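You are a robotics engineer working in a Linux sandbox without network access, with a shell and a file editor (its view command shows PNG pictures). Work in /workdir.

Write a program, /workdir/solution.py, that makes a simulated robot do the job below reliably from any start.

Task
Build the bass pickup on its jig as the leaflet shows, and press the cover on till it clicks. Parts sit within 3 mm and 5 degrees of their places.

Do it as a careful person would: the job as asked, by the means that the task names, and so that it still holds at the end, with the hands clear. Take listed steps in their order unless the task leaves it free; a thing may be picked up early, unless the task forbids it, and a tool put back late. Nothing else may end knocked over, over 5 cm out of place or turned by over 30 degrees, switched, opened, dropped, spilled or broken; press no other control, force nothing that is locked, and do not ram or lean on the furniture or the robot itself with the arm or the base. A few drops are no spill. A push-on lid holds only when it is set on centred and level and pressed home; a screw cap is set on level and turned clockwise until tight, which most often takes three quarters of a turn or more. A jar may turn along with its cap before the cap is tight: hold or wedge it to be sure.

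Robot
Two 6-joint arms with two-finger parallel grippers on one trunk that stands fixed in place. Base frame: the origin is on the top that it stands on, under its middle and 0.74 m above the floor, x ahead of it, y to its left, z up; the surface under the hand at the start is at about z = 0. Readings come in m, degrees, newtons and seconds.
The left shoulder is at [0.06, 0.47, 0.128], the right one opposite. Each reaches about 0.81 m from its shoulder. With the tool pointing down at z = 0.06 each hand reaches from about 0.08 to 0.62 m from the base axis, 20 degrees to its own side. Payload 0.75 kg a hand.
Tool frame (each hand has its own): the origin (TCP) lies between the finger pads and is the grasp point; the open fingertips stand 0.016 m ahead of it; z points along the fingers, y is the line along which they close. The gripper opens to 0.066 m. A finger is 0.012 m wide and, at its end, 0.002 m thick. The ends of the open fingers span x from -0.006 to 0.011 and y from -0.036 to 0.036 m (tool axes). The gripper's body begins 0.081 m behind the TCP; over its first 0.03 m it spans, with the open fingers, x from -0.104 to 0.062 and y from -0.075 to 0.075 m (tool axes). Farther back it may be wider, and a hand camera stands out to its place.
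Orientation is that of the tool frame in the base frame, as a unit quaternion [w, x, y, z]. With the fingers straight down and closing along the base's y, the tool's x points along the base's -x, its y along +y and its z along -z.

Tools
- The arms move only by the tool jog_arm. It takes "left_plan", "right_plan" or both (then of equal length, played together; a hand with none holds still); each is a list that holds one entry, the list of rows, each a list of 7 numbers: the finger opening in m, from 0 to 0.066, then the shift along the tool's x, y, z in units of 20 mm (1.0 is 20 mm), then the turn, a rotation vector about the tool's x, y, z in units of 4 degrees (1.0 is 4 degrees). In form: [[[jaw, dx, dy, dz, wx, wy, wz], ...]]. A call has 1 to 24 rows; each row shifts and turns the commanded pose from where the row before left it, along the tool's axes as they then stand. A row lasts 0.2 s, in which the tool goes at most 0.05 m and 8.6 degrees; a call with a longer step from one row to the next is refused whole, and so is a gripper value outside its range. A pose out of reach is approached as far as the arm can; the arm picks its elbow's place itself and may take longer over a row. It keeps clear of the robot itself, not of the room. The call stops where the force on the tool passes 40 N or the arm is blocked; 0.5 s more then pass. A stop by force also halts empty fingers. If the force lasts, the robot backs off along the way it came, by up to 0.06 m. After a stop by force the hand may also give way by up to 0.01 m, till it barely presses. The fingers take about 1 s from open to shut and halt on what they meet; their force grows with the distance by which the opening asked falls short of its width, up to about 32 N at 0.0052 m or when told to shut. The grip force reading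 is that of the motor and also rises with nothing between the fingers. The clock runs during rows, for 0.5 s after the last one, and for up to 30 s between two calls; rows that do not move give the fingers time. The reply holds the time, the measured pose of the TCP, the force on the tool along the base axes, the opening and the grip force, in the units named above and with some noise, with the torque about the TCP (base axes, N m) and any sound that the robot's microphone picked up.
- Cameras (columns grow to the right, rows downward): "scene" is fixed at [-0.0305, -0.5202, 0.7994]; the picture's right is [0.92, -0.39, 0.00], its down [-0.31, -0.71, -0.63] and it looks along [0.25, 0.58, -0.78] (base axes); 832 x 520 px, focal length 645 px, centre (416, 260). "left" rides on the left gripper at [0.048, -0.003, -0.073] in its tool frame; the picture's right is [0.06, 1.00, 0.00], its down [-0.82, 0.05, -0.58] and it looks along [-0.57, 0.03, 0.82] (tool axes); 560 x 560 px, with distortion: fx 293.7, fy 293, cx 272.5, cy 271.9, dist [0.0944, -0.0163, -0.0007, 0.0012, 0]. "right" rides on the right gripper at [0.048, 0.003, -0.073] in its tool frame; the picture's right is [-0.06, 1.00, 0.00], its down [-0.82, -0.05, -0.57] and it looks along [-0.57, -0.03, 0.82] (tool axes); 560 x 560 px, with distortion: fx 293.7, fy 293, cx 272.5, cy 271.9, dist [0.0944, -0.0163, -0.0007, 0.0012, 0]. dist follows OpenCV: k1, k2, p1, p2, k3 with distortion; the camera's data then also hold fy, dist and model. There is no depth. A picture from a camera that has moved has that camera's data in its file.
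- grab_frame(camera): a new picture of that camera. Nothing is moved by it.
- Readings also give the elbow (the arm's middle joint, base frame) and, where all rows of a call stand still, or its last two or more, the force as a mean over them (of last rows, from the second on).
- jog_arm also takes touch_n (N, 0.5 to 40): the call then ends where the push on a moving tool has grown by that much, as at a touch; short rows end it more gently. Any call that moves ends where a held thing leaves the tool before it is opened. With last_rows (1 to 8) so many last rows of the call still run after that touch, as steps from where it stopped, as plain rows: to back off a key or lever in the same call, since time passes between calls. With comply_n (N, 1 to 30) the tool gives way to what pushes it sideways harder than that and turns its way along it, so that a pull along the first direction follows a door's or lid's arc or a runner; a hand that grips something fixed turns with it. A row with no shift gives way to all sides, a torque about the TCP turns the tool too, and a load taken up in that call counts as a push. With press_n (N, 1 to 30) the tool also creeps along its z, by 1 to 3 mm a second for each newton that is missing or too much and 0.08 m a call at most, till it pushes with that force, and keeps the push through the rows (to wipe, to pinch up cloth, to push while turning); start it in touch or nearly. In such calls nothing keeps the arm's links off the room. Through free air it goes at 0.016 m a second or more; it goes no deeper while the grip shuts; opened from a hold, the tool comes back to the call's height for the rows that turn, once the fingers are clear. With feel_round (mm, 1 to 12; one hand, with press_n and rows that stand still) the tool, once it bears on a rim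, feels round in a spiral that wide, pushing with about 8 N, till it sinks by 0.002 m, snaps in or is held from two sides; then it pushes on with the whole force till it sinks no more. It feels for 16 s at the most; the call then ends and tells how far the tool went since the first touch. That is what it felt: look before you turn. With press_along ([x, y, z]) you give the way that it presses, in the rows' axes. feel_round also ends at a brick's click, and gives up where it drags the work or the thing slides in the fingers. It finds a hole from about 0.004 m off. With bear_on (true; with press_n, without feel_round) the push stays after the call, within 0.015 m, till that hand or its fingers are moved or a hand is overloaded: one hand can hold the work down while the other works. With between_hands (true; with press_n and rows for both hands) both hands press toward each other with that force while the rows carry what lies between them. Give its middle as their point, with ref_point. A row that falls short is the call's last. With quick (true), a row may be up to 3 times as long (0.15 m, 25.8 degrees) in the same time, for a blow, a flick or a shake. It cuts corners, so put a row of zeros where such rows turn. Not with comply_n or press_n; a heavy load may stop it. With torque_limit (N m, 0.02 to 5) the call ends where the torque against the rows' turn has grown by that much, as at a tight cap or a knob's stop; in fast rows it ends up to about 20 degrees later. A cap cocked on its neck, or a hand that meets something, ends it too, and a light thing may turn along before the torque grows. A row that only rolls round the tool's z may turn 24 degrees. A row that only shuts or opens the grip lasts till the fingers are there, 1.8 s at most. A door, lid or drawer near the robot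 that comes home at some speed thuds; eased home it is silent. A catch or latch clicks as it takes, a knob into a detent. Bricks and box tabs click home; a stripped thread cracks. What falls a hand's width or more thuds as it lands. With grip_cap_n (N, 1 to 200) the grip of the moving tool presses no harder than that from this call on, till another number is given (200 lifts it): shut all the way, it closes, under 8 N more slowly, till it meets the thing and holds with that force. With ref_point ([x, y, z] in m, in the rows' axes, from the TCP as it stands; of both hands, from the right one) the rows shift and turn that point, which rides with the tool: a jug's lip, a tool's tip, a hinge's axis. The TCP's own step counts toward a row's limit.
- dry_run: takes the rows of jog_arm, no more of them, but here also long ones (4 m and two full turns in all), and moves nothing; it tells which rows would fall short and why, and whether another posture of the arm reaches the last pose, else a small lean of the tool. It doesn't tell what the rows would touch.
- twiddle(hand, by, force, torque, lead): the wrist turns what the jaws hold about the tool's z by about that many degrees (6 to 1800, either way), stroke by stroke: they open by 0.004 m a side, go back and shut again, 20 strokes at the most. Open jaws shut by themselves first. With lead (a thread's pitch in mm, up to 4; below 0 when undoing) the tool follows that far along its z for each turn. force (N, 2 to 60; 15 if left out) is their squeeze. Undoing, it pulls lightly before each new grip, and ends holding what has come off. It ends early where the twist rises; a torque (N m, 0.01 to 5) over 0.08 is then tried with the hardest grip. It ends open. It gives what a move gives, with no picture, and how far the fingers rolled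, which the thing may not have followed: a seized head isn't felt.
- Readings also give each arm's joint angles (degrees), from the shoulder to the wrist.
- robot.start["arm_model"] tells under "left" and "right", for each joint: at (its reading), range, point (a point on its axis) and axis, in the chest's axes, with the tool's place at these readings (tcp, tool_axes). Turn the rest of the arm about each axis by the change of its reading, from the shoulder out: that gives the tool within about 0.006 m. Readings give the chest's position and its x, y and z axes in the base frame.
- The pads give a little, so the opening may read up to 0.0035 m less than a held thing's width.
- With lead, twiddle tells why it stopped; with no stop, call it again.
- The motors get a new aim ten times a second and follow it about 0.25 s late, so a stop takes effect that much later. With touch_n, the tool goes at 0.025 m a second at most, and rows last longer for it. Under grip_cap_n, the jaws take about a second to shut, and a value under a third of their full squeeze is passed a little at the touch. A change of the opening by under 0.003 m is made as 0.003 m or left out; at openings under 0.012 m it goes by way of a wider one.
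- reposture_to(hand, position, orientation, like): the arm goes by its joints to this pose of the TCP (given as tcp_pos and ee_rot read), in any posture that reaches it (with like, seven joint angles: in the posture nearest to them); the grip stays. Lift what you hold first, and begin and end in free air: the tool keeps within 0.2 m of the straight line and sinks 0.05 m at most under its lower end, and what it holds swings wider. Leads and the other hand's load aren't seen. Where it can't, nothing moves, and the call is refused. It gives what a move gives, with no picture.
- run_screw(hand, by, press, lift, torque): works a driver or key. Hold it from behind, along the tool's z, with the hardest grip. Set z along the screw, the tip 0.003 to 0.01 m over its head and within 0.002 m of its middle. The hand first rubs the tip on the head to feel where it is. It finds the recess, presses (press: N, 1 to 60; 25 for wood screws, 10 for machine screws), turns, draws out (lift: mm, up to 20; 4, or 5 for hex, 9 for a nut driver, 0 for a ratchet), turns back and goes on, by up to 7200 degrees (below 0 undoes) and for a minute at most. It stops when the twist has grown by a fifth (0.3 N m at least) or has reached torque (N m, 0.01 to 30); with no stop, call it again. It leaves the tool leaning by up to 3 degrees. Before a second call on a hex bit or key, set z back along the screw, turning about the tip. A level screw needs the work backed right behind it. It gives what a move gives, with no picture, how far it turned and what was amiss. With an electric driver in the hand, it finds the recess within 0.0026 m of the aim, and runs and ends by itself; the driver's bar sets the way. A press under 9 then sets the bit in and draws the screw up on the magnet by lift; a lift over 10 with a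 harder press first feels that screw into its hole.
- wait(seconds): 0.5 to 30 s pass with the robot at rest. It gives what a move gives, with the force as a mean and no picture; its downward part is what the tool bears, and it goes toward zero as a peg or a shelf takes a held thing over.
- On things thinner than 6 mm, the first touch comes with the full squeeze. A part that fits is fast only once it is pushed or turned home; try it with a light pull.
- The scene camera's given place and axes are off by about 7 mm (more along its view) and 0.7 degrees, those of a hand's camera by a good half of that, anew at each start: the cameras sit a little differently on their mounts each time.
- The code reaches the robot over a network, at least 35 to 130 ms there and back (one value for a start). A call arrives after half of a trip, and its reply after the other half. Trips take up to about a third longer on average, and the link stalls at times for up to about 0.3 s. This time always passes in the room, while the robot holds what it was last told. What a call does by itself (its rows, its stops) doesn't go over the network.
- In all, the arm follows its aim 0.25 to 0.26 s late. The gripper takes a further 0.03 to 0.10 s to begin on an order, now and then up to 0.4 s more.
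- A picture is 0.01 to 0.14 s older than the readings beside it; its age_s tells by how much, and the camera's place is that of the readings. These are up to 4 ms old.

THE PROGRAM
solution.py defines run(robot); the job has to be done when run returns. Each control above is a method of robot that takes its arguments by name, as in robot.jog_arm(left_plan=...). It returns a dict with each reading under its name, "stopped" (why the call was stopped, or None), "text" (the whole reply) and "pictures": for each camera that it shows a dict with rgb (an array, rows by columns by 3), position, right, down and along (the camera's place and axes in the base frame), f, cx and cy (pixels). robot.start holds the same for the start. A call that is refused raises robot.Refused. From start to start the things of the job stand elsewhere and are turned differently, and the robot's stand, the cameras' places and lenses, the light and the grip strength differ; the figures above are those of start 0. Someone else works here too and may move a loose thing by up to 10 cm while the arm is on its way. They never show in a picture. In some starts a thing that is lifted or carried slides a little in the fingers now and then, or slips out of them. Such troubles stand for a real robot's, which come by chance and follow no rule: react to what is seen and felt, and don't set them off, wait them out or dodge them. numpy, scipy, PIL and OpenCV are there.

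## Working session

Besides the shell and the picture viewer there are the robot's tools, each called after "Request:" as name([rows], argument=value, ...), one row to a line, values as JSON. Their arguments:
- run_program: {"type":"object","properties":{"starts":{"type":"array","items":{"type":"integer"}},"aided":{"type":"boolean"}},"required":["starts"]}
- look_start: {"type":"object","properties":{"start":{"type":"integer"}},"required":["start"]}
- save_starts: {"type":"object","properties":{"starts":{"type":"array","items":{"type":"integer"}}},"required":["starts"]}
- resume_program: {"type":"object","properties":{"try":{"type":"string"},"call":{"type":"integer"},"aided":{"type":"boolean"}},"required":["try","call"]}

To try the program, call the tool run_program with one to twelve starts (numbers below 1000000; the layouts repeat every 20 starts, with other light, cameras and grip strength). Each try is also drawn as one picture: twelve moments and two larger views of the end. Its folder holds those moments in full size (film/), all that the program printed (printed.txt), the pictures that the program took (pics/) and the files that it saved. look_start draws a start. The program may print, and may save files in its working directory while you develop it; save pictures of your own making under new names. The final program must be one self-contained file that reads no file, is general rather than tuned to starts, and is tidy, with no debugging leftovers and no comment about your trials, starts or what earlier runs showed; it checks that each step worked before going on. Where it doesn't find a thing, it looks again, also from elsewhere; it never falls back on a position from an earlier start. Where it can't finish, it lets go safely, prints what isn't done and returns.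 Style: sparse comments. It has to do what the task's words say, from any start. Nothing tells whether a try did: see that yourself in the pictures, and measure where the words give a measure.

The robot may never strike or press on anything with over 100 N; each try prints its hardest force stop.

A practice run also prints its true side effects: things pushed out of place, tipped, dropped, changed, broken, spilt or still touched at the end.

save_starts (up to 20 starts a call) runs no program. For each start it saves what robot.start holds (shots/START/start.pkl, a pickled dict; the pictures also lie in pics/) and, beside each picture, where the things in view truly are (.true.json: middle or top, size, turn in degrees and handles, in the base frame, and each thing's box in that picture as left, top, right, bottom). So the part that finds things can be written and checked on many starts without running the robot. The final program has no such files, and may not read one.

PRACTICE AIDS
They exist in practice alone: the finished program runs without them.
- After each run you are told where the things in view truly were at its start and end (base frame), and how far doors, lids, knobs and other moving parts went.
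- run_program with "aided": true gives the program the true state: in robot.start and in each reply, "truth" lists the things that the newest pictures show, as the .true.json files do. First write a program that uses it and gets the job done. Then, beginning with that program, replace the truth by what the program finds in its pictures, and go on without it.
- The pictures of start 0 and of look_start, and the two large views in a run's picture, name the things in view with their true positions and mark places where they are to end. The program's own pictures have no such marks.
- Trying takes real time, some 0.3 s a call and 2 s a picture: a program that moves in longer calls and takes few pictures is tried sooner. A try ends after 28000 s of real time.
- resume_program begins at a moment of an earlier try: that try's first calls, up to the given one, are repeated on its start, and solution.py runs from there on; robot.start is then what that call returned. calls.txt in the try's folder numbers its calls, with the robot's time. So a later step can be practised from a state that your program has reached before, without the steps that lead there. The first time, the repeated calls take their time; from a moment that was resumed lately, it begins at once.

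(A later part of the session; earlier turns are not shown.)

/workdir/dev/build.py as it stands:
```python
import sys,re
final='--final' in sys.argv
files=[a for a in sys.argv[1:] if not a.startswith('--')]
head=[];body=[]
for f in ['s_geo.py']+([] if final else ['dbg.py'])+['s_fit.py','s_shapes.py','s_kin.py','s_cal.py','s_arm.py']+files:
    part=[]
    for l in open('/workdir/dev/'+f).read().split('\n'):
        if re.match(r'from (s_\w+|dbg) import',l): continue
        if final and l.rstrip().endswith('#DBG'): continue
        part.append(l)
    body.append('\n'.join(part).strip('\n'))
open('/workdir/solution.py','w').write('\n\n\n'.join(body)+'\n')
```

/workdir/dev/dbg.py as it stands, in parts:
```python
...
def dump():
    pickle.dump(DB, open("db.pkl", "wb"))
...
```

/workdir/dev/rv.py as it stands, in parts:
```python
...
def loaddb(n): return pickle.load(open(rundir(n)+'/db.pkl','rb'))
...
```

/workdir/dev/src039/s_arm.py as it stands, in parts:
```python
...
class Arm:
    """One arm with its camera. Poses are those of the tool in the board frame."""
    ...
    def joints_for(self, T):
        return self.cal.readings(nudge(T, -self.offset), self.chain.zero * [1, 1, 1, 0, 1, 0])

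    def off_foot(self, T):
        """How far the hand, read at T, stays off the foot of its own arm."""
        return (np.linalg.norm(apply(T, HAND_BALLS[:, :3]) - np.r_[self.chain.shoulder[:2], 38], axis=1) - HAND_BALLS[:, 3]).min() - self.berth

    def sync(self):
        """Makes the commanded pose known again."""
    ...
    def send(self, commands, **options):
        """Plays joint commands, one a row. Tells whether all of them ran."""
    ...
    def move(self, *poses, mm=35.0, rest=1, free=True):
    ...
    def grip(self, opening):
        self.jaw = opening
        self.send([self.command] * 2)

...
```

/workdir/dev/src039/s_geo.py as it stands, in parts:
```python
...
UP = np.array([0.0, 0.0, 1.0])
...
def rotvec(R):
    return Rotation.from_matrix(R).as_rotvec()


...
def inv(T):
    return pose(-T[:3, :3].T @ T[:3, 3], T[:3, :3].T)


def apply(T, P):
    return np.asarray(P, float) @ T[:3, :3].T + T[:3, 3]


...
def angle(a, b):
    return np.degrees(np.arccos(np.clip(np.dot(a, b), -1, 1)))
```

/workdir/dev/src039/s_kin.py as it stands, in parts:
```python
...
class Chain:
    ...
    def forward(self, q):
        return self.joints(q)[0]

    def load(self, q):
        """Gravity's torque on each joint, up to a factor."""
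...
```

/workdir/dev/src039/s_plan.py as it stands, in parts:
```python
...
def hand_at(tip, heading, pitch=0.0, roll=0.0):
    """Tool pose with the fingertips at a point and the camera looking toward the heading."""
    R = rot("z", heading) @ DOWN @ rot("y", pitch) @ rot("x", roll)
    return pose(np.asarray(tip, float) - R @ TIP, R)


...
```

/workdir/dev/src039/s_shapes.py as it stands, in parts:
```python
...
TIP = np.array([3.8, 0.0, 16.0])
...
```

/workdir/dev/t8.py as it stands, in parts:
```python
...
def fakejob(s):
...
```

```bash
cd /workdir/dev && cat x5.py; ls ../runs | head -60 | tr '\n' ' '; ls ../runs/027*/ | head -20; ls -t *.py | head -60 | tr '\n' ' '
```

```text
from s_plan import *
def run(robot):
    arm=Arm(robot,'right'); rng=np.random.default_rng(1); out=[]; T0=arm.chain.forward(arm.q); sh=arm.chain.shoulder
    while len(out)<1400:
        r=rng.uniform(90,300); a=rng.uniform(-10,85); z=rng.uniform(5,130)
        tip=np.r_[sh[:2]+r*np.array([np.cos(np.radians(a)),np.sin(np.radians(a))]),z]
        T=hand_at(tip,a+rng.normal()*70,rng.normal()*18,rng.normal()*10)
        q=arm.joints_for(T)
        if q is None or strain(arm,T)==np.inf and not (np.linalg.norm(apply(T,arm.chain.wrist)-sh)<170): continue
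        rows=[];last=T0
        for k in range(1,9):
            P=arm.chain.forward(arm.q+(q-arm.q)*k/8); s=inv(last)@P; last=P
            rows.append([0.066 if len(out)%2 else 0.01,*(s[:3,3]/20).tolist(),*(np.degrees(rotvec(s[:3,:3]))/4).tolist()])
        try: t=robot.dry_run(right_plan=[rows])['text']
        except robot.Refused as e: t='REFUSED '+str(e)
        out.append((q,T,rows[0][0],t))
    pickle.dump(out,open('dry.pkl','wb'))
    print(out[0][3][:600])
calls.txt
dry.pkl
film
film.png
pics
printed.txt
solution.py
t38.py t37.py t36.py t35.py s_fit.py e.py s_job.py s_arm.py s_find.py unused.py t34.py t33.py t32.py x10.py t8.py t31.py s_plan.py s_shapes.py t30.py t29.py t28.py x9.py t27.py t26.py t25.py good_036.py x8.py e14.py t24.py e13.py x7.py e12.py e11.py e10.py e9.py e8.py e7.py t23.py t22.py x6.py e6.py cmp.py good_030.py e5.py e4.py e3.py t21.py t20.py good_028.py e2.py e1.py t19.py t18.py x5.py t17.py t16.py t15.py t6.py t14.py ed.py 
```

```bash
cd /workdir/dev && cat > t39.py <<'E'
from t8 import *
import re,collections
job,j=fakejob(5); arm=job.arms[1]
D=pickle.load(open('../runs/027_start85/dry.pkl','rb'))
print(collections.Counter(re.sub(r'[-\d.]+','#',t)[:260] for *_,t in D).most_common(6))
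arm.berth=0
rows=[]
for q,T,jaw,t in D:
    bad='row 8' in t and 'meet' in t
    rows.append((arm.off_foot(T),bad,np.degrees(q)))
o=np.array([r[0] for r in rows]); b=np.array([r[1] for r in rows])
for lo,hi in ((-99,-10),(-10,0),(0,5),(5,10),(10,15),(15,20),(20,30),(30,45),(45,70),(70,999)):
    m=(o>=lo)&(o<hi); print(lo,hi,m.sum(),b[m].sum())
for r in rows:
    if r[1] and r[0]>5: print(round(r[0]),np.round(r[2]))
print([t for *_,t in D if 'meet' in t][0])
E
python3 t39.py | cut -c1-900
```

```text
[('every row is in reach', 1139), ("right hand would fall short: row # (row #: the arm would meet the robot's body; short by # m and # degrees; no clear posture reaches the last pose from here)", 114), ("right hand would fall short: row # (row #: the arm would meet the robot's body; short by # m and # degrees; no clear posture reaches the last pose from here; it does with the tool turned by [#, #, #] degrees about the base axes)", 70), ("right hand would fall short: row #, # (row #: the arm would meet the robot's body; short by # m and # degrees; no clear posture reaches the last pose from here)", 55), ("right hand would fall short: row #, #, # (row #: the arm would meet the robot's body; short by # m and # degrees; no clear posture reaches the last pose from here)", 8), ("right hand would fall short: row #, #, #, # (row #: the arm would meet the robot's body; short by # m and # degrees;
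-99 -10 186 116
-10 0 69 48
0 5 41 12
5 10 29 2
10 15 38 5
15 20 47 0
20 30 74 1
30 45 131 0
45 70 175 0
70 999 610 0
15 [ 36. -14. 140. -11.  84. -22.]
13 [ 17. -23. 144.  -6.  75. 125.]
8 [ 44. -52. 153.  10.  71.   8.]
11 [ 23.  -9. 142. -12.  77. -35.]
11 [ 26. -25. 159.  18.  41. -36.]
11 [ 32. -22. 144. -11.  80. 133.]
23 [ 42. -31. 164.  54.  29.  91.]
6 [ 12. -30. 162. -18.  34.  42.]
right hand would fall short: row 8 (row 8: the arm would meet the robot's body; short by 0.014 m and 1.0 degrees; no clear posture reaches the last pose from here)
```

```bash
cd /workdir/dev && cat > x11.py <<'E'
from s_plan import *
import re
def run(robot):
    arm=Arm(robot,'right'); out=[]; T0=arm.chain.forward(arm.q); sh=arm.chain.shoulder; res={}
    def ok(T):
        q=arm.joints_for(T)
        if q is None or (q<arm.chain.range[:,0]).any() or (q>arm.chain.range[:,1]).any(): return False
        rows=[];last=T0
        for k in range(1,9):
            P=arm.chain.forward(arm.q+(q-arm.q)*k/8); s=inv(last)@P; last=P
            rows.append([0.021,*(s[:3,3]/20).tolist(),*(np.degrees(rotvec(s[:3,:3]))/4).tolist()])
        try: t=robot.dry_run(right_plan=[rows])['text']
        except robot.Refused as e: t='REFUSED '+str(e)
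        out.append((q,T,rows[0][0],t))
        return t.startswith('every')
    a=49
    for z in (12,54):
      for h in range(-180,180,30):
        for p in (-60,-52,-45,-36,-27,-18,0,18,36,45,54):
            if p*np.cos(np.radians(h))>5: continue
            lo,hi=85,165
            for _ in range(5):
                r=(lo+hi)/2
                if ok(hand_at(np.r_[sh[:2]+r*np.array([np.cos(np.radians(a)),np.sin(np.radians(a))]),z],a+h,p)): hi=r
                else: lo=r
            res[z,h,p]=hi
    pickle.dump((out,res),open('dry.pkl','wb'))
E
python3 build.py s_plan.py x11.py
```

```text
(no output)
```

Request:
run_program(starts=[166])

```text
start 166: the program ran to its end; ended at 78 s after 732 calls; force stops 0; side effects: none; picture: runs/040_start166/film.png
truly, at the start (base frame, m): pickup baseplate middle [0.206, 0.11, 0.027], turned -90.0 degrees; bar magnet middle [0.281, 0.11, 0.023], turned -90.0 degrees; pickup coil middle [0.354, 0.12, 0.019], turned -90.0 degrees; pickup coil middle [0.378, 0.011, 0.019], turned -108.0 degrees; pole piece middle [0.241, -0.199, 0.023], turned -28.0 degrees; pole piece middle [0.117, -0.272, 0.01], turned 94.0 degrees; pole piece middle [0.196, -0.207, 0.023], turned 66.0 degrees; pole piece middle [0.14, -0.378, 0.01], turned -82.0 degrees; pole piece middle [0.143, -0.249, 0.01], turned -54.0 degrees; pole piece middle [0.174, -0.249, 0.023], turned 134.0 degrees; pole piece middle [0.152, -0.29, 0.01], turned 148.0 degrees; pole piece middle [0.402, -0.346, 0.005], turned -88.0 degrees; pickup cover middle [0.351, -0.272, 0.023], turned 38.0 degrees; flannel middle [0.365, 0.333, 0.02], its own corners [[0.36, 0.436, 0.001], [0.299, 0.326, 0.002], [0.37, 0.209, 0.014], [0.435, 0.43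, 0.001]], 30% lying open; pickup jig middle [0.251, -0.095, 0.026], turned -90.0 degrees; pickup work board middle [0.276, -0.095, 0.011], turned -90.0 degrees
truly, at the end (base frame, m): pickup baseplate middle [0.206, 0.11, 0.027], turned -90.0 degrees; bar magnet middle [0.281, 0.11, 0.023], turned -90.0 degrees; pickup coil middle [0.354, 0.12, 0.019], turned -90.0 degrees; pickup coil middle [0.378, 0.011, 0.019], turned -108.0 degrees; pole piece middle [0.241, -0.199, 0.023], turned -28.0 degrees; pole piece middle [0.117, -0.272, 0.01], turned 94.0 degrees; pole piece middle [0.196, -0.207, 0.023], turned 66.0 degrees; pole piece middle [0.14, -0.378, 0.01], turned -82.0 degrees; pole piece middle [0.143, -0.249, 0.01], turned -54.0 degrees; pole piece middle [0.174, -0.249, 0.023], turned 134.0 degrees; pole piece middle [0.152, -0.29, 0.01], turned 148.0 degrees; pole piece middle [0.402, -0.346, 0.005], turned -88.0 degrees; pickup cover middle [0.351, -0.272, 0.023], turned 38.0 degrees; flannel middle [0.365, 0.333, 0.02], its own corners [[0.36, 0.436, 0.001], [0.299, 0.326, 0.002], [0.37, 0.209, 0.014], [0.435, 0.43, 0.001]], 30% lying open; pickup jig middle [0.251, -0.095, 0.026], turned -90.0 degrees; pickup work board middle [0.276, -0.095, 0.011], turned -90.0 degrees
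```

```bash
cd /workdir/dev && ./mk >/dev/null; cat > t40.py <<'E'
from t8 import *
import re,collections
job,j=fakejob(6); arm=job.arms[1]; sh=arm.chain.shoulder
out,res=pickle.load(open('../runs/040_start166/dry.pkl','rb'))
print(collections.Counter(re.sub(r'[-\d.]+','#',t)[:130] for *_,t in out).most_common(8))
ps=(-60,-52,-45,-36,-27,-18,0,18,36,45,54)
for z in (12,54):
    print('z',z,' '*3,*['%7d'%p for p in ps])
    for h in range(-180,180,30):
        line=[]
        for p in ps:
            if (z,h,p) not in res: line.append('      .'); continue
            r=res[z,h,p]; T=hand_at(np.r_[sh[:2]+r*np.array([np.cos(np.radians(49)),np.sin(np.radians(49))]),z],49+h,p)
            line.append('%3d/%3d'%(r,arm.off_foot(T)))
        print('%6d  '%h,*line)
E
python3 t40.py
```

```text
[("right hand would fall short: row # (row #: the arm would meet the robot's body; short by # m and # degrees; no clear posture reach", 317), ("right hand would fall short: row #, # (row #: the arm would meet the robot's body; short by # m and # degrees; no clear posture re", 143), ("right hand would fall short: row #, #, # (row #: the arm would meet the robot's body; short by # m and # degrees; no clear posture", 89), ("right hand would fall short: row #, #, #, # (row #: the arm would meet the robot's body; short by # m and # degrees; no clear post", 63), ('every row is in reach', 62), ("right hand would fall short: row #, #, #, #, # (row #: the arm would meet the robot's body; short by # m and # degrees; no clear p", 50), ("right hand would fall short: row #, #, #, #, #, # (row #: the arm would meet the robot's body; short by # m and # degrees; no clea", 8)]
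z 12         -60     -52     -45     -36     -27     -18       0      18      36      45      54
  -180         .       .       .       .       .       . 165/ 14 165/ -9 165/-33 165/-43 165/-52
  -150         .       .       .       .       .       . 152/-13 165/-25 165/-47 165/-57 165/-65
  -120         .       .       .       .       .       . 165/-12 165/-25 165/-37 165/-41 165/-44
   -90   165/ -7 165/ -8 165/ -9 165/-11 165/-12 165/-12 165/-13 165/-11 165/ -9 165/ -7 165/ -6
   -60   165/-42 165/-39 165/-36 165/-30 165/-24 165/-17 165/ -3       .       .       .       .
   -30   165/-61 165/-53 165/-45 165/-33 165/-22 165/-10 155/  3       .       .       .       .
     0   165/-47 165/-39 165/-30 165/-19 165/ -6 165/  5 130/ -3       .       .       .       .
    30   165/-61 165/-53 165/-45 165/-33 165/-22 165/-10 145/ -6       .       .       .       .
    60   165/-42 165/-39 165/-36 165/-30 165/-24 165/-17 165/ -3       .       .       .       .
    90   165/ -7 165/ -8 165/ -9 165/-11 165/-12 165/-12 165/-13 165/-11 165/ -9 165/ -7 165/ -6
   120         .       .       .       .       .       . 165/-12 165/-25 165/-37 165/-41 165/-44
   150         .       .       .       .       .       . 165/ -1 165/-25 165/-47 165/-57 165/-65
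z 54         -60     -52     -45     -36     -27     -18       0      18      36      45      54
  -180         .       .       .       .       .       . 165/ 32 165/  8 165/-15 165/-27 165/-38
  -150         .       .       .       .       .       . 135/ -5 150/-16 165/-27 165/-39 165/-50
  -120         .       .       .       .       .       . 157/  2 165/ -5 165/-18 165/-25 165/-31
   -90   165/  4 165/  5 165/  5 165/  6 165/  7 155/  0 157/  1 160/  2 160/  1 160/  0 160/  0
   -60   165/-28 165/-22 165/-17 165/-10 165/ -3 162/  1 155/  7       .       .       .       .
   -30   165/-44 165/-34 165/-25 165/-13 165/ -1 150/ -2 140/  9       .       .       .       .
     0   165/-32 165/-22 165/-12 165/  0 142/ -5 127/ -5 117/ -2       .       .       .       .
    30   165/-44 165/-34 165/-25 157/-19 147/-15 140/ -9 127/  0       .       .       .       .
    60   165/-28 165/-22 165/-17 165/-10 165/ -3 160/  0 152/  5       .       .       .       .
    90   160/  0 160/  1 160/  1 160/  2 160/  3 160/  3 160/  3 157/  0 165/  5 165/  4 165/  3
   120         .       .       .       .       .       . 160/  4 165/ -5 165/-18 165/-25 165/-31
   150         .       .       .       .       .       . 145/  1 157/-10 165/-27 165/-39 165/-50
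```

```bash
cd /workdir/dev && sed -i 's/(-60,-52,-45,-36,-27,-18,0,18,36,45,54)/(-54,-45,-36,-27,-18,-9,0,9,18,27,36,45,54)/; s/np.radians(h))>5: continue/np.radians(h))<-5: continue/; s/for z in (12,54):/for z in (12,32,54):/' x11.py t40.py && python3 build.py s_plan.py x11.py
```

```text
(no output)
```

Request:
resume_program(try="040_start166", call=1)

```text
start 166: the program crashed; ended at 0 s after 0 calls; force stops 0; side effects: none; picture: runs/041_start166/film.png
truly, at the start (base frame, m): pickup baseplate middle [0.206, 0.11, 0.027], turned -90.0 degrees; bar magnet middle [0.281, 0.11, 0.023], turned -90.0 degrees; pickup coil middle [0.354, 0.12, 0.019], turned -90.0 degrees; pickup coil middle [0.378, 0.011, 0.019], turned -108.0 degrees; pole piece middle [0.241, -0.199, 0.023], turned -28.0 degrees; pole piece middle [0.117, -0.272, 0.01], turned 94.0 degrees; pole piece middle [0.196, -0.207, 0.023], turned 66.0 degrees; pole piece middle [0.14, -0.378, 0.01], turned -82.0 degrees; pole piece middle [0.143, -0.249, 0.01], turned -54.0 degrees; pole piece middle [0.174, -0.249, 0.023], turned 134.0 degrees; pole piece middle [0.152, -0.29, 0.01], turned 148.0 degrees; pole piece middle [0.402, -0.346, 0.005], turned -88.0 degrees; pickup cover middle [0.351, -0.272, 0.023], turned 38.0 degrees; flannel middle [0.365, 0.333, 0.02], its own corners [[0.36, 0.436, 0.001], [0.299, 0.326, 0.002], [0.37, 0.209, 0.014], [0.435, 0.43, 0.001]], 30% lying open; pickup jig middle [0.251, -0.095, 0.026], turned -90.0 degrees; pickup work board middle [0.276, -0.095, 0.011], turned -90.0 degrees
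truly, at the end (base frame, m): pickup baseplate middle [0.206, 0.11, 0.027], turned -90.0 degrees; bar magnet middle [0.281, 0.11, 0.023], turned -90.0 degrees; pickup coil middle [0.354, 0.12, 0.019], turned -90.0 degrees; pickup coil middle [0.378, 0.011, 0.019], turned -108.0 degrees; pole piece middle [0.241, -0.199, 0.023], turned -28.0 degrees; pole piece middle [0.117, -0.272, 0.01], turned 94.0 degrees; pole piece middle [0.196, -0.207, 0.023], turned 66.0 degrees; pole piece middle [0.14, -0.378, 0.01], turned -82.0 degrees; pole piece middle [0.143, -0.249, 0.01], turned -54.0 degrees; pole piece middle [0.174, -0.249, 0.023], turned 134.0 degrees; pole piece middle [0.152, -0.29, 0.01], turned 148.0 degrees; pole piece middle [0.402, -0.346, 0.005], turned -88.0 degrees; pickup cover middle [0.351, -0.272, 0.023], turned 38.0 degrees; flannel middle [0.365, 0.333, 0.02], its own corners [[0.36, 0.436, 0.001], [0.299, 0.326, 0.002], [0.37, 0.209, 0.014], [0.435, 0.43, 0.001]], 30% lying open; pickup jig middle [0.251, -0.095, 0.026], turned -90.0 degrees; pickup work board middle [0.276, -0.095, 0.011], turned -90.0 degrees
Traceback (most recent call last):
  File "solution.py", line 1105, in run
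    arm=Arm(robot,'right'); out=[]; T0=arm.chain.forward(arm.q); sh=arm.chain.shoulder; res={}
  File "solution.py", line 624, in __init__
    self.mount = inv(self.chain.tool) @ View(robot.start["pictures"][side]).read
                                             ~~~~~~~~~~~~~~~~~~~~~~~^^^^^^
KeyError: 'right'
```

Request:
run_program(starts=[166])

```text
start 166: the program ran to its end; ended at 150 s after 1395 calls; force stops 0; side effects: none; picture: runs/042_start166/film.png
truly, at the start (base frame, m): pickup baseplate middle [0.206, 0.11, 0.027], turned -90.0 degrees; bar magnet middle [0.281, 0.11, 0.023], turned -90.0 degrees; pickup coil middle [0.354, 0.12, 0.019], turned -90.0 degrees; pickup coil middle [0.378, 0.011, 0.019], turned -108.0 degrees; pole piece middle [0.241, -0.199, 0.023], turned -28.0 degrees; pole piece middle [0.117, -0.272, 0.01], turned 94.0 degrees; pole piece middle [0.196, -0.207, 0.023], turned 66.0 degrees; pole piece middle [0.14, -0.378, 0.01], turned -82.0 degrees; pole piece middle [0.143, -0.249, 0.01], turned -54.0 degrees; pole piece middle [0.174, -0.249, 0.023], turned 134.0 degrees; pole piece middle [0.152, -0.29, 0.01], turned 148.0 degrees; pole piece middle [0.402, -0.346, 0.005], turned -88.0 degrees; pickup cover middle [0.351, -0.272, 0.023], turned 38.0 degrees; flannel middle [0.365, 0.333, 0.02], its own corners [[0.36, 0.436, 0.001], [0.299, 0.326, 0.002], [0.37, 0.209, 0.014], [0.435, 0.43, 0.001]], 30% lying open; pickup jig middle [0.251, -0.095, 0.026], turned -90.0 degrees; pickup work board middle [0.276, -0.095, 0.011], turned -90.0 degrees
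truly, at the end (base frame, m): pickup baseplate middle [0.206, 0.11, 0.027], turned -90.0 degrees; bar magnet middle [0.281, 0.11, 0.023], turned -90.0 degrees; pickup coil middle [0.354, 0.12, 0.019], turned -90.0 degrees; pickup coil middle [0.378, 0.011, 0.019], turned -108.0 degrees; pole piece middle [0.241, -0.199, 0.023], turned -28.0 degrees; pole piece middle [0.117, -0.272, 0.01], turned 94.0 degrees; pole piece middle [0.196, -0.207, 0.023], turned 66.0 degrees; pole piece middle [0.14, -0.378, 0.01], turned -82.0 degrees; pole piece middle [0.143, -0.249, 0.01], turned -54.0 degrees; pole piece middle [0.174, -0.249, 0.023], turned 134.0 degrees; pole piece middle [0.152, -0.29, 0.01], turned 148.0 degrees; pole piece middle [0.402, -0.346, 0.005], turned -88.0 degrees; pickup cover middle [0.351, -0.272, 0.023], turned 38.0 degrees; flannel middle [0.365, 0.333, 0.02], its own corners [[0.36, 0.436, 0.001], [0.299, 0.326, 0.002], [0.37, 0.209, 0.014], [0.435, 0.43, 0.001]], 30% lying open; pickup jig middle [0.251, -0.095, 0.026], turned -90.0 degrees; pickup work board middle [0.276, -0.095, 0.011], turned -90.0 degrees
```

```bash
cd /workdir/dev && ./mk >/dev/null; sed -i 's/040_start166/042_start166/' t40.py; python3 t40.py | tail -n +2
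```

```text
z 12         -54     -45     -36     -27     -18      -9       0       9      18      27      36      45      54
  -180   165/ 66 165/ 64 165/ 57 165/ 48 165/ 37 165/ 26 165/ 14       .       .       .       .       .       .
  -150   110/  4 112/  0 117/ -4 120/-10 125/-15 140/-13 152/-13       .       .       .       .       .       .
  -120   165/ 26 165/ 21 140/ -7 150/ -5 160/ -2 165/ -5 165/-12 165/-19       .       .       .       .       .
   -90   165/ -8 165/ -9 165/-11 165/-12 165/-12 165/-13 165/-13 165/-12 165/-11 165/-10 165/ -9 165/ -7 165/ -6
   -60         .       .       .       .       . 165/-10 165/ -3 165/  3 162/  7 155/  7 145/  4 142/  7 140/ 10
   -30         .       .       .       .       .       . 155/  3 145/  4 132/  2 127/  5 122/  3 120/  4 115/  2
     0         .       .       .       .       .       . 130/ -3 120/ -2 110/ -8 105/ -9 102/ -8 100/ -7  95/ -9
    30         .       .       .       .       .       . 145/ -6 130/ -9 117/-10 115/ -7 110/ -8 107/ -7 102/ -9
    60         .       .       .       .       . 165/-10 165/ -3 162/  1 152/ -1 142/ -3 145/  4 165/ 27 165/ 32
    90   165/ -8 165/ -9 165/-11 165/-12 165/-12 165/-13 165/-13 165/-12 165/-11 165/-10 165/ -9 165/ -7 165/ -6
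   120   142/  6 145/  2 152/  3 160/  3 165/  1 165/ -5 165/-12 165/-19       .       .       .       .       .
   150   122/ 15 125/ 10 127/  5 132/  0 140/ -2 152/ -1 165/ -1       .       .       .       .       .       .
z 32         -54     -45     -36     -27     -18      -9       0       9      18      27      36      45      54
  -180   165/ 65 165/ 64 165/ 62 165/ 53 165/ 44 165/ 33 165/ 22       .       .       .       .       .       .
  -150   122/ 15 122/ 13 122/  7 125/  1 125/ -7 135/ -8 145/-10       .       .       .       .       .       .
  -120   165/ 30 165/ 26 142/  1 147/  0 155/  0 162/  0 165/ -3 165/-10       .       .       .       .       .
   -90   165/ -3 165/ -3 165/ -3 165/ -4 165/ -4 165/ -4 165/ -4 165/ -4 165/ -4 165/ -3 165/ -3 165/ -3 165/ -2
   -60         .       .       .       .       . 165/ -2 165/  4 162/  8 157/ 10 150/  9 145/  9 142/ 11 142/ 15
   -30         .       .       .       .       .       . 145/  2 137/  5 132/  8 130/  8 132/ 14 130/ 14 130/ 17
     0         .       .       .       .       .       . 120/ -5 112/ -8 112/ -4 112/ -1 112/  2 112/  5 110/  5
    30         .       .       .       .       .       . 132/ -8 125/ -5 122/ -1 122/  1 122/  4 120/  5 120/  7
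    60         .       .       .       .       . 165/ -2 162/  2 155/  2 147/  1 140/  0 145/  9 165/ 31 165/ 35
    90   165/ -3 165/ -3 165/ -3 165/ -4 165/ -4 165/ -4 165/ -4 165/ -4 165/ -4 165/ -3 165/ -3 165/ -3 165/ -2
   120   145/ 12 145/  8 150/  8 157/  9 162/  7 165/  3 165/ -3 165/-10       .       .       .       .       .
   150   130/ 22 132/ 22 132/ 15 132/  7 140/  5 147/  2 157/  0       .       .       .       .       .       .
z 54         -54     -45     -36     -27     -18      -9       0       9      18      27      36      45      54
  -180   165/ 67 165/ 66 165/ 64 165/ 62 165/ 53 165/ 43 165/ 32       .       .       .       .       .       .
  -150   122/ 17 122/ 16 122/ 15 125/ 12 125/  4 130/  0 135/ -5       .       .       .       .       .       .
  -120   165/ 37 165/ 34 140/  9 145/  9 147/  6 152/  4 157/  2 162/  0       .       .       .       .       .
   -90   165/  4 165/  5 165/  6 165/  7 155/  0 157/  1 157/  1 157/  1 160/  2 160/  2 160/  1 160/  0 160/  0
   -60         .       .       .       .       . 160/  5 155/  7 152/ 11 150/ 14 147/ 16 145/ 18 145/ 21 145/ 23
   -30         .       .       .       .       .       . 140/  9 135/ 12 132/ 12 130/ 13 130/ 16 130/ 19 130/ 21
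     0         .       .       .       .       .       . 117/ -2 115/  0 112/  0 112/  3 112/  6 112/  9 112/ 11
    30         .       .       .       .       .       . 127/  0 122/  0 122/  3 122/  6 122/  9 120/  9 120/ 11
    60         .       .       .       .       . 155/  1 152/  5 147/  7 145/ 10 140/ 10 142/ 16 165/ 38 165/ 40
    90   160/  0 160/  1 160/  2 160/  3 160/  3 157/  1 160/  3 157/  1 157/  0 165/  6 165/  5 165/  4 165/  3
   120   145/ 20 145/ 17 147/ 15 150/ 13 152/ 10 157/  8 160/  4 162/  0       .       .       .       .       .
   150   130/ 25 132/ 26 132/ 24 132/ 18 135/ 12 140/  7 145/  1       .       .       .       .       .       .
```

```bash
cd /workdir/dev && cat > t41.py <<'E'
from t8 import *
import re,collections,rv
job,j=fakejob(6); arm=job.arms[1]; sh=arm.chain.shoulder; print(sh,arm.chain.points[0],np.degrees(arm.chain.range).round().T)
def desc(T):
    t=apply(T,TIP)-np.r_[sh[:2],0]; return 'r %.0f az %.0f z %.0f lean %.0f'%(np.hypot(*t[:2]),np.degrees(np.arctan2(t[1],t[0])),t[2],angle(T[:3,2],-UP))
for run,lo,hi in (('39_166',368,376),('39_166',520,528),('36_146',398,440),('30_126',398,440)):
    d=rv.loaddb(run); print(run)
    for m in d['moves']:
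        if lo<m['t']<hi and np.degrees(m['q'][2])>130: print(round(m['t'],1),np.round(np.degrees(m['cmd']),1),'cmd',desc(arm.chain.forward(m['cmd'])),'| at',desc(arm.chain.forward(m['q'])),round(m['jaw']))
out,res=pickle.load(open('../runs/042_start166/dry.pkl','rb'))
for q,T,jaw,t in out:
    if abs(np.degrees(q[5]))<8 and abs(angle(T[:3,2],-UP)-36)<1 and abs(apply(T,TIP)[2]-32)<1: print(np.round(np.degrees(q),1),desc(T),t[:120])
E
python3 t41.py
```

```text
[  60.1 -470.   127.8] [  60.1 -470.    79.8] [[-175. -104.    2. -175. -105. -175.]
 [ 175.   70.  178.  175.  126.  175.]]
39_166
373.7 [ 46.   -5.2 138.9   3.3  82.1   3.4] cmd r 121 az 52 z 52 lean 36 | at r 123 az 51 z 65 lean 35 66
375.6 [ 46.1 -12.1 133.8   2.9  91.6   3.6] cmd r 130 az 51 z 98 lean 33 | at r 124 az 51 z 95 lean 34 66
39_166
524.8 [ 53.9  -5.5 139.2  -1.   82.   -1.6] cmd r 119 az 52 z 52 lean 36 | at r 119 az 52 z 51 lean 36 66
526.7 [ 53.9  -5.5 139.2  -1.   82.   -1.6] cmd r 119 az 52 z 52 lean 36 | at r 119 az 52 z 51 lean 36 22
527.5 [ 53.6  -0.4 141.1  -1.1  75.   -1.4] cmd r 119 az 52 z 23 lean 36 | at r 118 az 53 z 40 lean 36 22
36_146
403.0 [ 46.   -5.2 138.9   3.3  82.    3. ] cmd r 121 az 52 z 52 lean 36 | at r 125 az 53 z 67 lean 35 66
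404.8 [ 46.6 -12.4 133.8   3.6  91.4   3.9] cmd r 131 az 53 z 98 lean 33 | at r 125 az 53 z 96 lean 34 66
405.8 [ 46.6 -12.4 133.8   3.6  91.4   3.9] cmd r 131 az 53 z 98 lean 33 | at r 125 az 53 z 96 lean 34 66
415.4 [ 46.3 -13.  134.4   3.5  91.2   3.3] cmd r 128 az 52 z 98 lean 33 | at r 126 az 52 z 98 lean 33 66
416.2 [ 46.3 -13.  134.4   3.5  91.2   3.3] cmd r 128 az 52 z 98 lean 33 | at r 127 az 52 z 97 lean 33 66
30_126
401.8 [ 46.   -5.4 138.9   3.3  82.4   3. ] cmd r 120 az 52 z 53 lean 36 | at r 125 az 52 z 66 lean 35 66
403.7 [ 46.2 -12.1 133.6   3.2  91.6   3.3] cmd r 131 az 52 z 99 lean 33 | at r 125 az 51 z 97 lean 35 66
404.7 [ 46.2 -12.1 133.6   3.2  91.6   3.3] cmd r 131 az 52 z 99 lean 33 | at r 125 az 51 z 97 lean 35 66
414.2 [ 45.9 -12.4 133.9   3.1  92.    2.8] cmd r 128 az 51 z 100 lean 34 | at r 125 az 51 z 101 lean 34 66
415.0 [ 45.9 -12.4 133.9   3.1  92.    2.8] cmd r 128 az 51 z 100 lean 34 | at r 127 az 51 z 99 lean 34 66
[ 49.   -0.7 139.1  -0.   77.6  -0. ] r 125 az 49 z 32 lean 36 every row is in reach
[ 49.   -3.9 143.1  -0.   76.8  -0. ] r 105 az 49 z 32 lean 36 right hand would fall short: row 8 (row 8: the arm would meet the robot's body; short by 0.01 m and 2.0 degrees; no clea
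[ 49.   -2.3 141.1  -0.   77.2  -0. ] r 115 az 49 z 32 lean 36 every row is in reach
[ 49.   -3.1 142.1  -0.   77.   -0. ] r 110 az 49 z 32 lean 36 right hand would fall short: row 8 (row 8: the arm would meet the robot's body; short by 0.004 m and 1.0 degrees; no cle
[ 49.   -2.7 141.6  -0.   77.1  -0. ] r 113 az 49 z 32 lean 36 every row is in reach
```

```bash
cd /workdir/dev && cat > x12.py <<'E'
from s_plan import *
def run(robot):
    arm=Arm(robot,'right'); sh=arm.chain.shoulder; arm.sync(); L=[]
    def at(r,a,z,h,p): return hand_at(np.r_[sh[:2]+r*np.array([np.cos(np.radians(a)),np.sin(np.radians(a))]),z],a+h,p)
    def dry(T,jaw):
        s=inv(arm.chain.forward(arm.command))@T
        return robot.dry_run(right_plan=[[[jaw/1000,*(s[:3,3]/20).tolist(),*(np.degrees(rotvec(s[:3,:3]))/4).tolist()]]])['text'].startswith('every')
    for a,z,h,p,jaw in ((49,40,0,36,21),(52,40,0,36,21),(52,40,0,36,66),(52,40,5,36,66),(52,40,10,36,21),(52,40,-10,36,21),(52,40,0,18,21),(40,40,0,36,21),(60,40,0,36,21),(52,25,0,36,21),(52,25,0,27,21),(52,25,0,18,10)):
        if not arm.synced: arm.sync()
        arm.move(at(150,a,90,h,p)); arm.grip(jaw); arm.move(at(136,a,z,h,p)); arm.sync()
        lim=[]
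        for j in (0,21,66):
            lim.append(next((r for r in range(134,90,-2) if not dry(at(r,a,z,h,p),j)),None))
        for r in range(134,90,-2):
            if not arm.send([arm.joints_for(at(r,a,z,h,p))]): break
        L.append('%s dry %s real %d %s'%((a,z,h,p,jaw),lim,r,[v for k,v in arm.reply.items() if 'out of reach' in k]))
        arm.move(at(140,a,z+20,h,p),free=False)
    open('out.txt','w').write('\n'.join(L))
E
python3 build.py s_plan.py x12.py
```

```text
(no output)
```

Request:
run_program(starts=[160])

```text
start 160: the program ran to its end; ended at 317 s after 685 calls; force stops 0; side effects: none; picture: runs/043_start160/film.png
truly, at the start (base frame, m): pickup baseplate middle [0.206, 0.21, 0.027], turned -90.0 degrees; bar magnet middle [0.281, 0.21, 0.023], turned -90.0 degrees; pickup coil middle [0.376, -0.058, 0.019], turned 179.0 degrees; pickup coil middle [0.378, 0.072, 0.019], turned 76.0 degrees; pole piece middle [0.122, -0.152, 0.01], turned -112.0 degrees; pole piece middle [0.163, -0.157, 0.023], turned 127.0 degrees; pole piece middle [0.268, 0.121, 0.023], turned -24.0 degrees; pole piece middle [0.151, -0.263, 0.01], turned 145.0 degrees; pole piece middle [0.141, 0.128, 0.01], turned -85.0 degrees; pole piece middle [0.137, -0.205, 0.01], turned -171.0 degrees; pole piece middle [0.277, -0.137, 0.023], turned 17.0 degrees; pole piece middle [0.144, -0.237, 0.01], turned 33.0 degrees; pickup cover middle [0.345, -0.233, 0.023], turned -2.0 degrees; pickup jig middle [0.251, 0.005, 0.026], turned -90.0 degrees; bass pickup leaflet middle [0.537, 0.02, 0.133], turned -89.0 degrees; pickup work board middle [0.276, 0.005, 0.011], turned -90.0 degrees
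truly, at the end (base frame, m): pickup baseplate middle [0.206, 0.21, 0.027], turned -90.0 degrees; bar magnet middle [0.281, 0.21, 0.023], turned -90.0 degrees; pickup coil middle [0.376, -0.058, 0.019], turned 179.0 degrees; pickup coil middle [0.378, 0.072, 0.019], turned 76.0 degrees; pole piece middle [0.122, -0.152, 0.01], turned -112.0 degrees; pole piece middle [0.163, -0.157, 0.023], turned 127.0 degrees; pole piece middle [0.268, 0.121, 0.023], turned -24.0 degrees; pole piece middle [0.151, -0.263, 0.01], turned 145.0 degrees; pole piece middle [0.141, 0.128, 0.01], turned -85.0 degrees; pole piece middle [0.137, -0.205, 0.01], turned -171.0 degrees; pole piece middle [0.277, -0.137, 0.023], turned 17.0 degrees; pole piece middle [0.144, -0.237, 0.01], turned 33.0 degrees; pickup cover middle [0.345, -0.233, 0.023], turned -2.0 degrees; pickup jig middle [0.251, 0.005, 0.026], turned -90.0 degrees; pickup work board middle [0.276, 0.005, 0.011], turned -90.0 degrees; bass pickup leaflet middle [0.537, 0.02, 0.133], turned -89.0 degrees
```

```bash
cd /workdir/dev && ./mk >/dev/null; cat ../runs/043_start160/out.txt
```

```text
(49, 40, 0, 36, 21) dry [118, 118, 118] real 92 []
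(52, 40, 0, 36, 21) dry [118, 118, 118] real 92 []
(52, 40, 0, 36, 66) dry [114, 114, 114] real 92 []
(52, 40, 5, 36, 66) dry [112, 112, 112] real 92 []
(52, 40, 10, 36, 21) dry [116, 116, 116] real 92 []
(52, 40, -10, 36, 21) dry [120, 120, 120] real 92 []
(52, 40, 0, 18, 21) dry [118, 118, 118] real 92 []
(40, 40, 0, 36, 21) dry [118, 118, 118] real 92 []
(60, 40, 0, 36, 21) dry [114, 114, 114] real 92 []
(52, 25, 0, 36, 21) dry [114, 114, 114] real 92 []
(52, 25, 0, 27, 21) dry [114, 114, 114] real 92 []
(52, 25, 0, 18, 10) dry [116, 116, 116] real 92 []
```

```bash
cd /workdir/dev && ./lg 39_173 s 200 | tail -9; ./lg 39_173 828 1022 "settle\|look" | cut -c1-150 | grep -v "inspect pole" | head -90
```

```text
 857.4   before release False [-0.03  4.77  9.11  0.48 -0.08 -0.56] [8.75 9.47]
 886.8   before release False [-0.26  1.89 15.8   0.6  -0.21 -0.05] [15.36 16.25]
 920.0   before release False [ 1.64  0.66 14.51  0.44  0.02 -0.23] [14.18 14.84]
 949.6 TROUBLE the cover would not go in
 974.2 PLAN 12 cover [-108.36 -295.77   17.2 ] right 8.57 to [ 0.   0.  32.9] hold [31.3  12.74 90.62]
 981.5 PLAN 12 cover [-104.93 -293.5    17.58] right 5.73 to [ 0.   0.  32.9] hold [25.07 18.91 88.98]
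1035.5    reply: [('heard', 'snap')]
1035.5   press [ 0.22  0.45 -0.31  1.39  0.23  0.07] [-2.1, -10.3, 29.7]
1045.7 REAL 1313 {'reposture_to': 3, 'jog_arm': 917, 'grab_frame': 208} cpu 128
 828.4   lower [-0.46  0.66 15.53  0.4  -0.04 -0.03] [0. 0.] [-1.1, -5.5, 7.2]
 831.8   lower [ 0.35  2.43 15.16  0.78 -0.05 -0.34] [ 0.16 -0.23] [-0.3, -2.3, 6.8]
 835.4   lower [ 0.46  1.77 14.94  0.56 -0.   -0.55] [ 0.04 -1.08] [0.8, -0.6, 4.9]
 839.0   lower [ 0.59 -0.21 14.11  0.38 -0.16 -0.22] [-0.12 -1.7 ] [0.6, 0.7, 3.2]
 842.3   lower [ 0.4   0.7  10.63  0.23  0.19 -0.62] [ 0.24 -0.96] [-0.8, -1.6, 1.9]
 843.7   lower [ 0.74  1.63 10.14  0.54  0.04 -0.7 ] [ 0.24 -0.96] [0.3, -0.7, 5.3]
 847.0   lower [ 0.42  1.73  9.83  0.36  0.07 -0.42] [0.49 0.33] [-0.8, -3.4, 6.2]
 850.2   lower [ 0.32  2.92  9.52  0.33  0.08 -0.49] [0.45 1.03] [-0.3, -2.4, 5.6]
 853.6   lower [-0.07  4.19  9.52  0.34  0.01 -0.26] [0.39 1.98] [1.5, -1.1, 4.8]
 857.4   lower [-0.03  4.77  9.11  0.48 -0.08 -0.56] [0.16 3.08] [0.5, -0.5, 6.0]
 857.4   held cover 0.26 0.26 265 [ 0.12  0.01  0.36 -1.06 -0.99  1.16]
 857.4   before release False [-0.03  4.77  9.11  0.48 -0.08 -0.56] [8.75 9.47]
 861.5   held cover 0.24 0.24 264 [ 0.06  0.05  0.3  -1.04 -0.72  0.97]
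 861.5   bearer 0.80 52 [-0.13  0.9   0.02 -0.02 -0.02 -0.09]
 867.9   lower [ 0.29  1.67 15.73 -0.06 -0.18 -0.54] [0. 0.] [-0.7, -1.9, 3.4]
 869.1   lower [ 1.33  2.89 15.32  0.69 -0.06 -0.62] [0. 0.] [0.0, 1.3, 6.2]
 872.4   lower [-1.23  1.56 15.98  0.49 -0.25 -0.22] [-0.46 -1.01] [-0.5, -1.9, 5.3]
 876.0   lower [-1.23  0.65 16.08  0.55 -0.32  0.09] [-0.03 -1.56] [-0.2, -2.3, 6.1]
 879.9   lower [-1.35  1.07 16.23  0.53  0.06 -0.06] [ 0.4  -1.78] [1.8, -2.0, 6.3]
 883.3   lower [-0.65  0.72 15.78  0.44 -0.24  0.05] [ 0.87 -2.16] [0.4, -1.8, 5.3]
 886.8   lower [-0.26  1.89 15.8   0.6  -0.21 -0.05] [ 1.1  -2.41] [1.2, -3.0, 8.1]
 886.8   held cover 0.24 0.35 251 [-2.3   0.87 -6.02  1.92  8.94 -0.03]
 886.8   before release False [-0.26  1.89 15.8   0.6  -0.21 -0.05] [15.36 16.25]
 890.6   held cover 0.26 0.26 261 [ 0.47  0.2  -0.28  0.1  -0.21 -0.25]
 890.6   bearer 0.85 43 [ 0.27 -0.29  0.    0.    0.   -0.17]
 897.5   lower [-0.71  1.67 15.64  0.26  0.07 -0.21] [0. 0.] [1.4, 1.2, 2.8]
 898.8   lower [-0.14  2.93 15.44  0.66 -0.15 -0.33] [0. 0.] [1.2, -1.7, 8.0]
 902.2   lower [-0.82  0.72 15.87  0.59  0.11 -0.33] [ 0.05 -1.03] [-1.4, -3.1, 8.5]
 905.9   lower [ 0.1   0.75 15.47  0.7  -0.   -0.21] [ 0.34 -1.28] [-0.2, -3.7, 7.0]
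 909.5   lower [ 0.62  0.98 15.31  0.48 -0.28 -0.5 ] [ 0.3  -1.54] [-0.3, -5.1, 7.1]
 913.0   lower [-0.28  0.98 15.37  0.77 -0.08 -0.24] [ 0.09 -1.89] [-0.6, -1.3, 8.2]
 916.8   lower [ 1.52 -0.2  14.    0.45 -0.27 -0.58] [ 0.18 -2.23] [1.9, -2.5, 5.7]
 920.0   lower [ 1.01  0.99 15.06  0.54 -0.01 -0.18] [ 0.85 -1.21] [0.4, -2.8, 7.5]
 920.0   held cover 0.26 0.26 263 [ 0.56  0.2  -0.12  0.51 -0.41 -0.21]
 920.0   before release False [ 1.64  0.66 14.51  0.44  0.02 -0.23] [14.18 14.84]
 923.9   held cover 0.27 0.27 265 [ 0.47 -0.06 -0.12 -0.07 -0.7  -0.32]
 923.9   bearer 0.71 46 [ 0.27 -0.29  0.    0.    0.   -0.17]
 931.1   lower [-0.86  1.8  15.66  0.26  0.01 -0.14] [0. 0.] [-0.4, -2.1, 5.2]
 934.2   lower [ 0.51  0.93 13.95  0.51 -0.18 -0.31] [ 0.3  -0.63] [-0.1, -1.8, 5.3]
 937.2   lower [ 0.15  1.79 11.9   0.3   0.33 -0.41] [0.4  0.15] [-1.0, -3.3, 5.2]
 940.4   lower [-0.11  3.75 10.49  0.49  0.17 -0.39] [0.27 0.97] [2.1, 0.0, 7.5]
 943.9   lower [ 0.32  4.36  8.94  0.19  0.14 -0.61] [0.08 2.36] [1.2, -3.2, 7.4]
 945.5   lower [ 0.37  5.14  8.8   0.6   0.25 -0.73] [0.08 2.36] [0.1, -1.8, 8.0]
 946.9   held cover 0.24 0.24 265 [-0.    0.    0.32 -0.65 -1.55  1.25]
 946.9   before release True [ 0.37  5.44  8.8   0.6   0.25 -0.73] [8.36 9.24]
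 949.6 TROUBLE the cover would not go in
 949.6   held cover 0.26 0.26 264 [ 0.63  0.01 -0.14  0.11 -0.64 -0.21]
 958.8   held cover 0.24 0.24 264 [ 0.21  0.16  0.11 -1.81 -1.28  1.01]
 960.6   held cover 0.22 0.22 263 [ 0.25 -0.1  -0.22 -1.32 -0.98  0.88]
 967.2   lower [-3.36  1.   -0.31 -0.22  0.19 -0.12] [0. 0.] [-0.7, 1.0, 1.5]
 968.6   lower [-3.54  0.87 -2.3  -0.3   0.45  0.11] [0. 0.] [-1.1, -1.3, 10.2]
 968.6   held cover 0.22 0.22 263 [ 0.02 -0.44  0.45  0.57  1.12  1.37]
 968.6   before release True [-3.54  0.87 -2.3  -0.3   0.45  0.11] [-2.3]
 974.2 PLAN 12 cover [-108.36 -295.77   17.2 ] right 8.57 to [ 0.   0.  32.9] hold [31.3  12.74 90.62]
 981.5   see cover 0.91 280 [ 3.58  2.02  0.35 -1.97 -2.13  6.96]
 981.5 PLAN 12 cover [-104.93 -293.5    17.58] right 5.73 to [ 0.   0.  32.9] hold [25.07 18.91 88.98]
 987.1   see cover 0.91 294 [-0.31 -0.19 -0.19 -0.29  0.11 -0.04]
 989.6   see cover 0.84 295 [ 0.15 -0.15  0.29  0.15 -0.02 -0.  ]
 997.7   grip cover 50.20 [ 0.39  1.23 -0.29]
 997.7   held cover 0.79 0.79 268 [ 0.1  -0.32  0.16 -0.39  0.27  0.39]
1004.9   held cover 0.83 0.83 268 [-0.02  0.03  0.19 -0.05 -0.06  0.  ]
1006.3   held cover 0.82 0.82 268 [-0.04  0.05  0.18 -0.1  -0.08  0.03]
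1006.3   bearer 0.78 75 [ 0.16  0.78 -0.02  0.01 -0.06  0.02]
1013.0   lower [ 0.37  0.04 14.   -0.46  0.17 -0.11] [0. 0.] [-0.1, 0.9, 1.1]
1014.2   lower [ 0.89  0.29  9.67 -0.39 -0.06 -0.18] [0. 0.] [-0.5, 0.7, 1.8]
1015.5   lower [ 0.16  0.27  5.19 -0.29 -0.05  0.16] [0. 0.] [-0.1, 0.4, 1.1]
1016.7   lower [ 0.68  1.54  4.76  0.04  0.01 -0.08] [0. 0.] [-1.7, -0.9, 5.1]
1017.9   held cover 0.81 0.81 268 [ 0.06  0.08  0.22 -0.24  0.24 -0.05]
1017.9   before release True [ 0.42  0.75  4.26 -0.59  0.08  0.4 ] [4.7  3.83]
```

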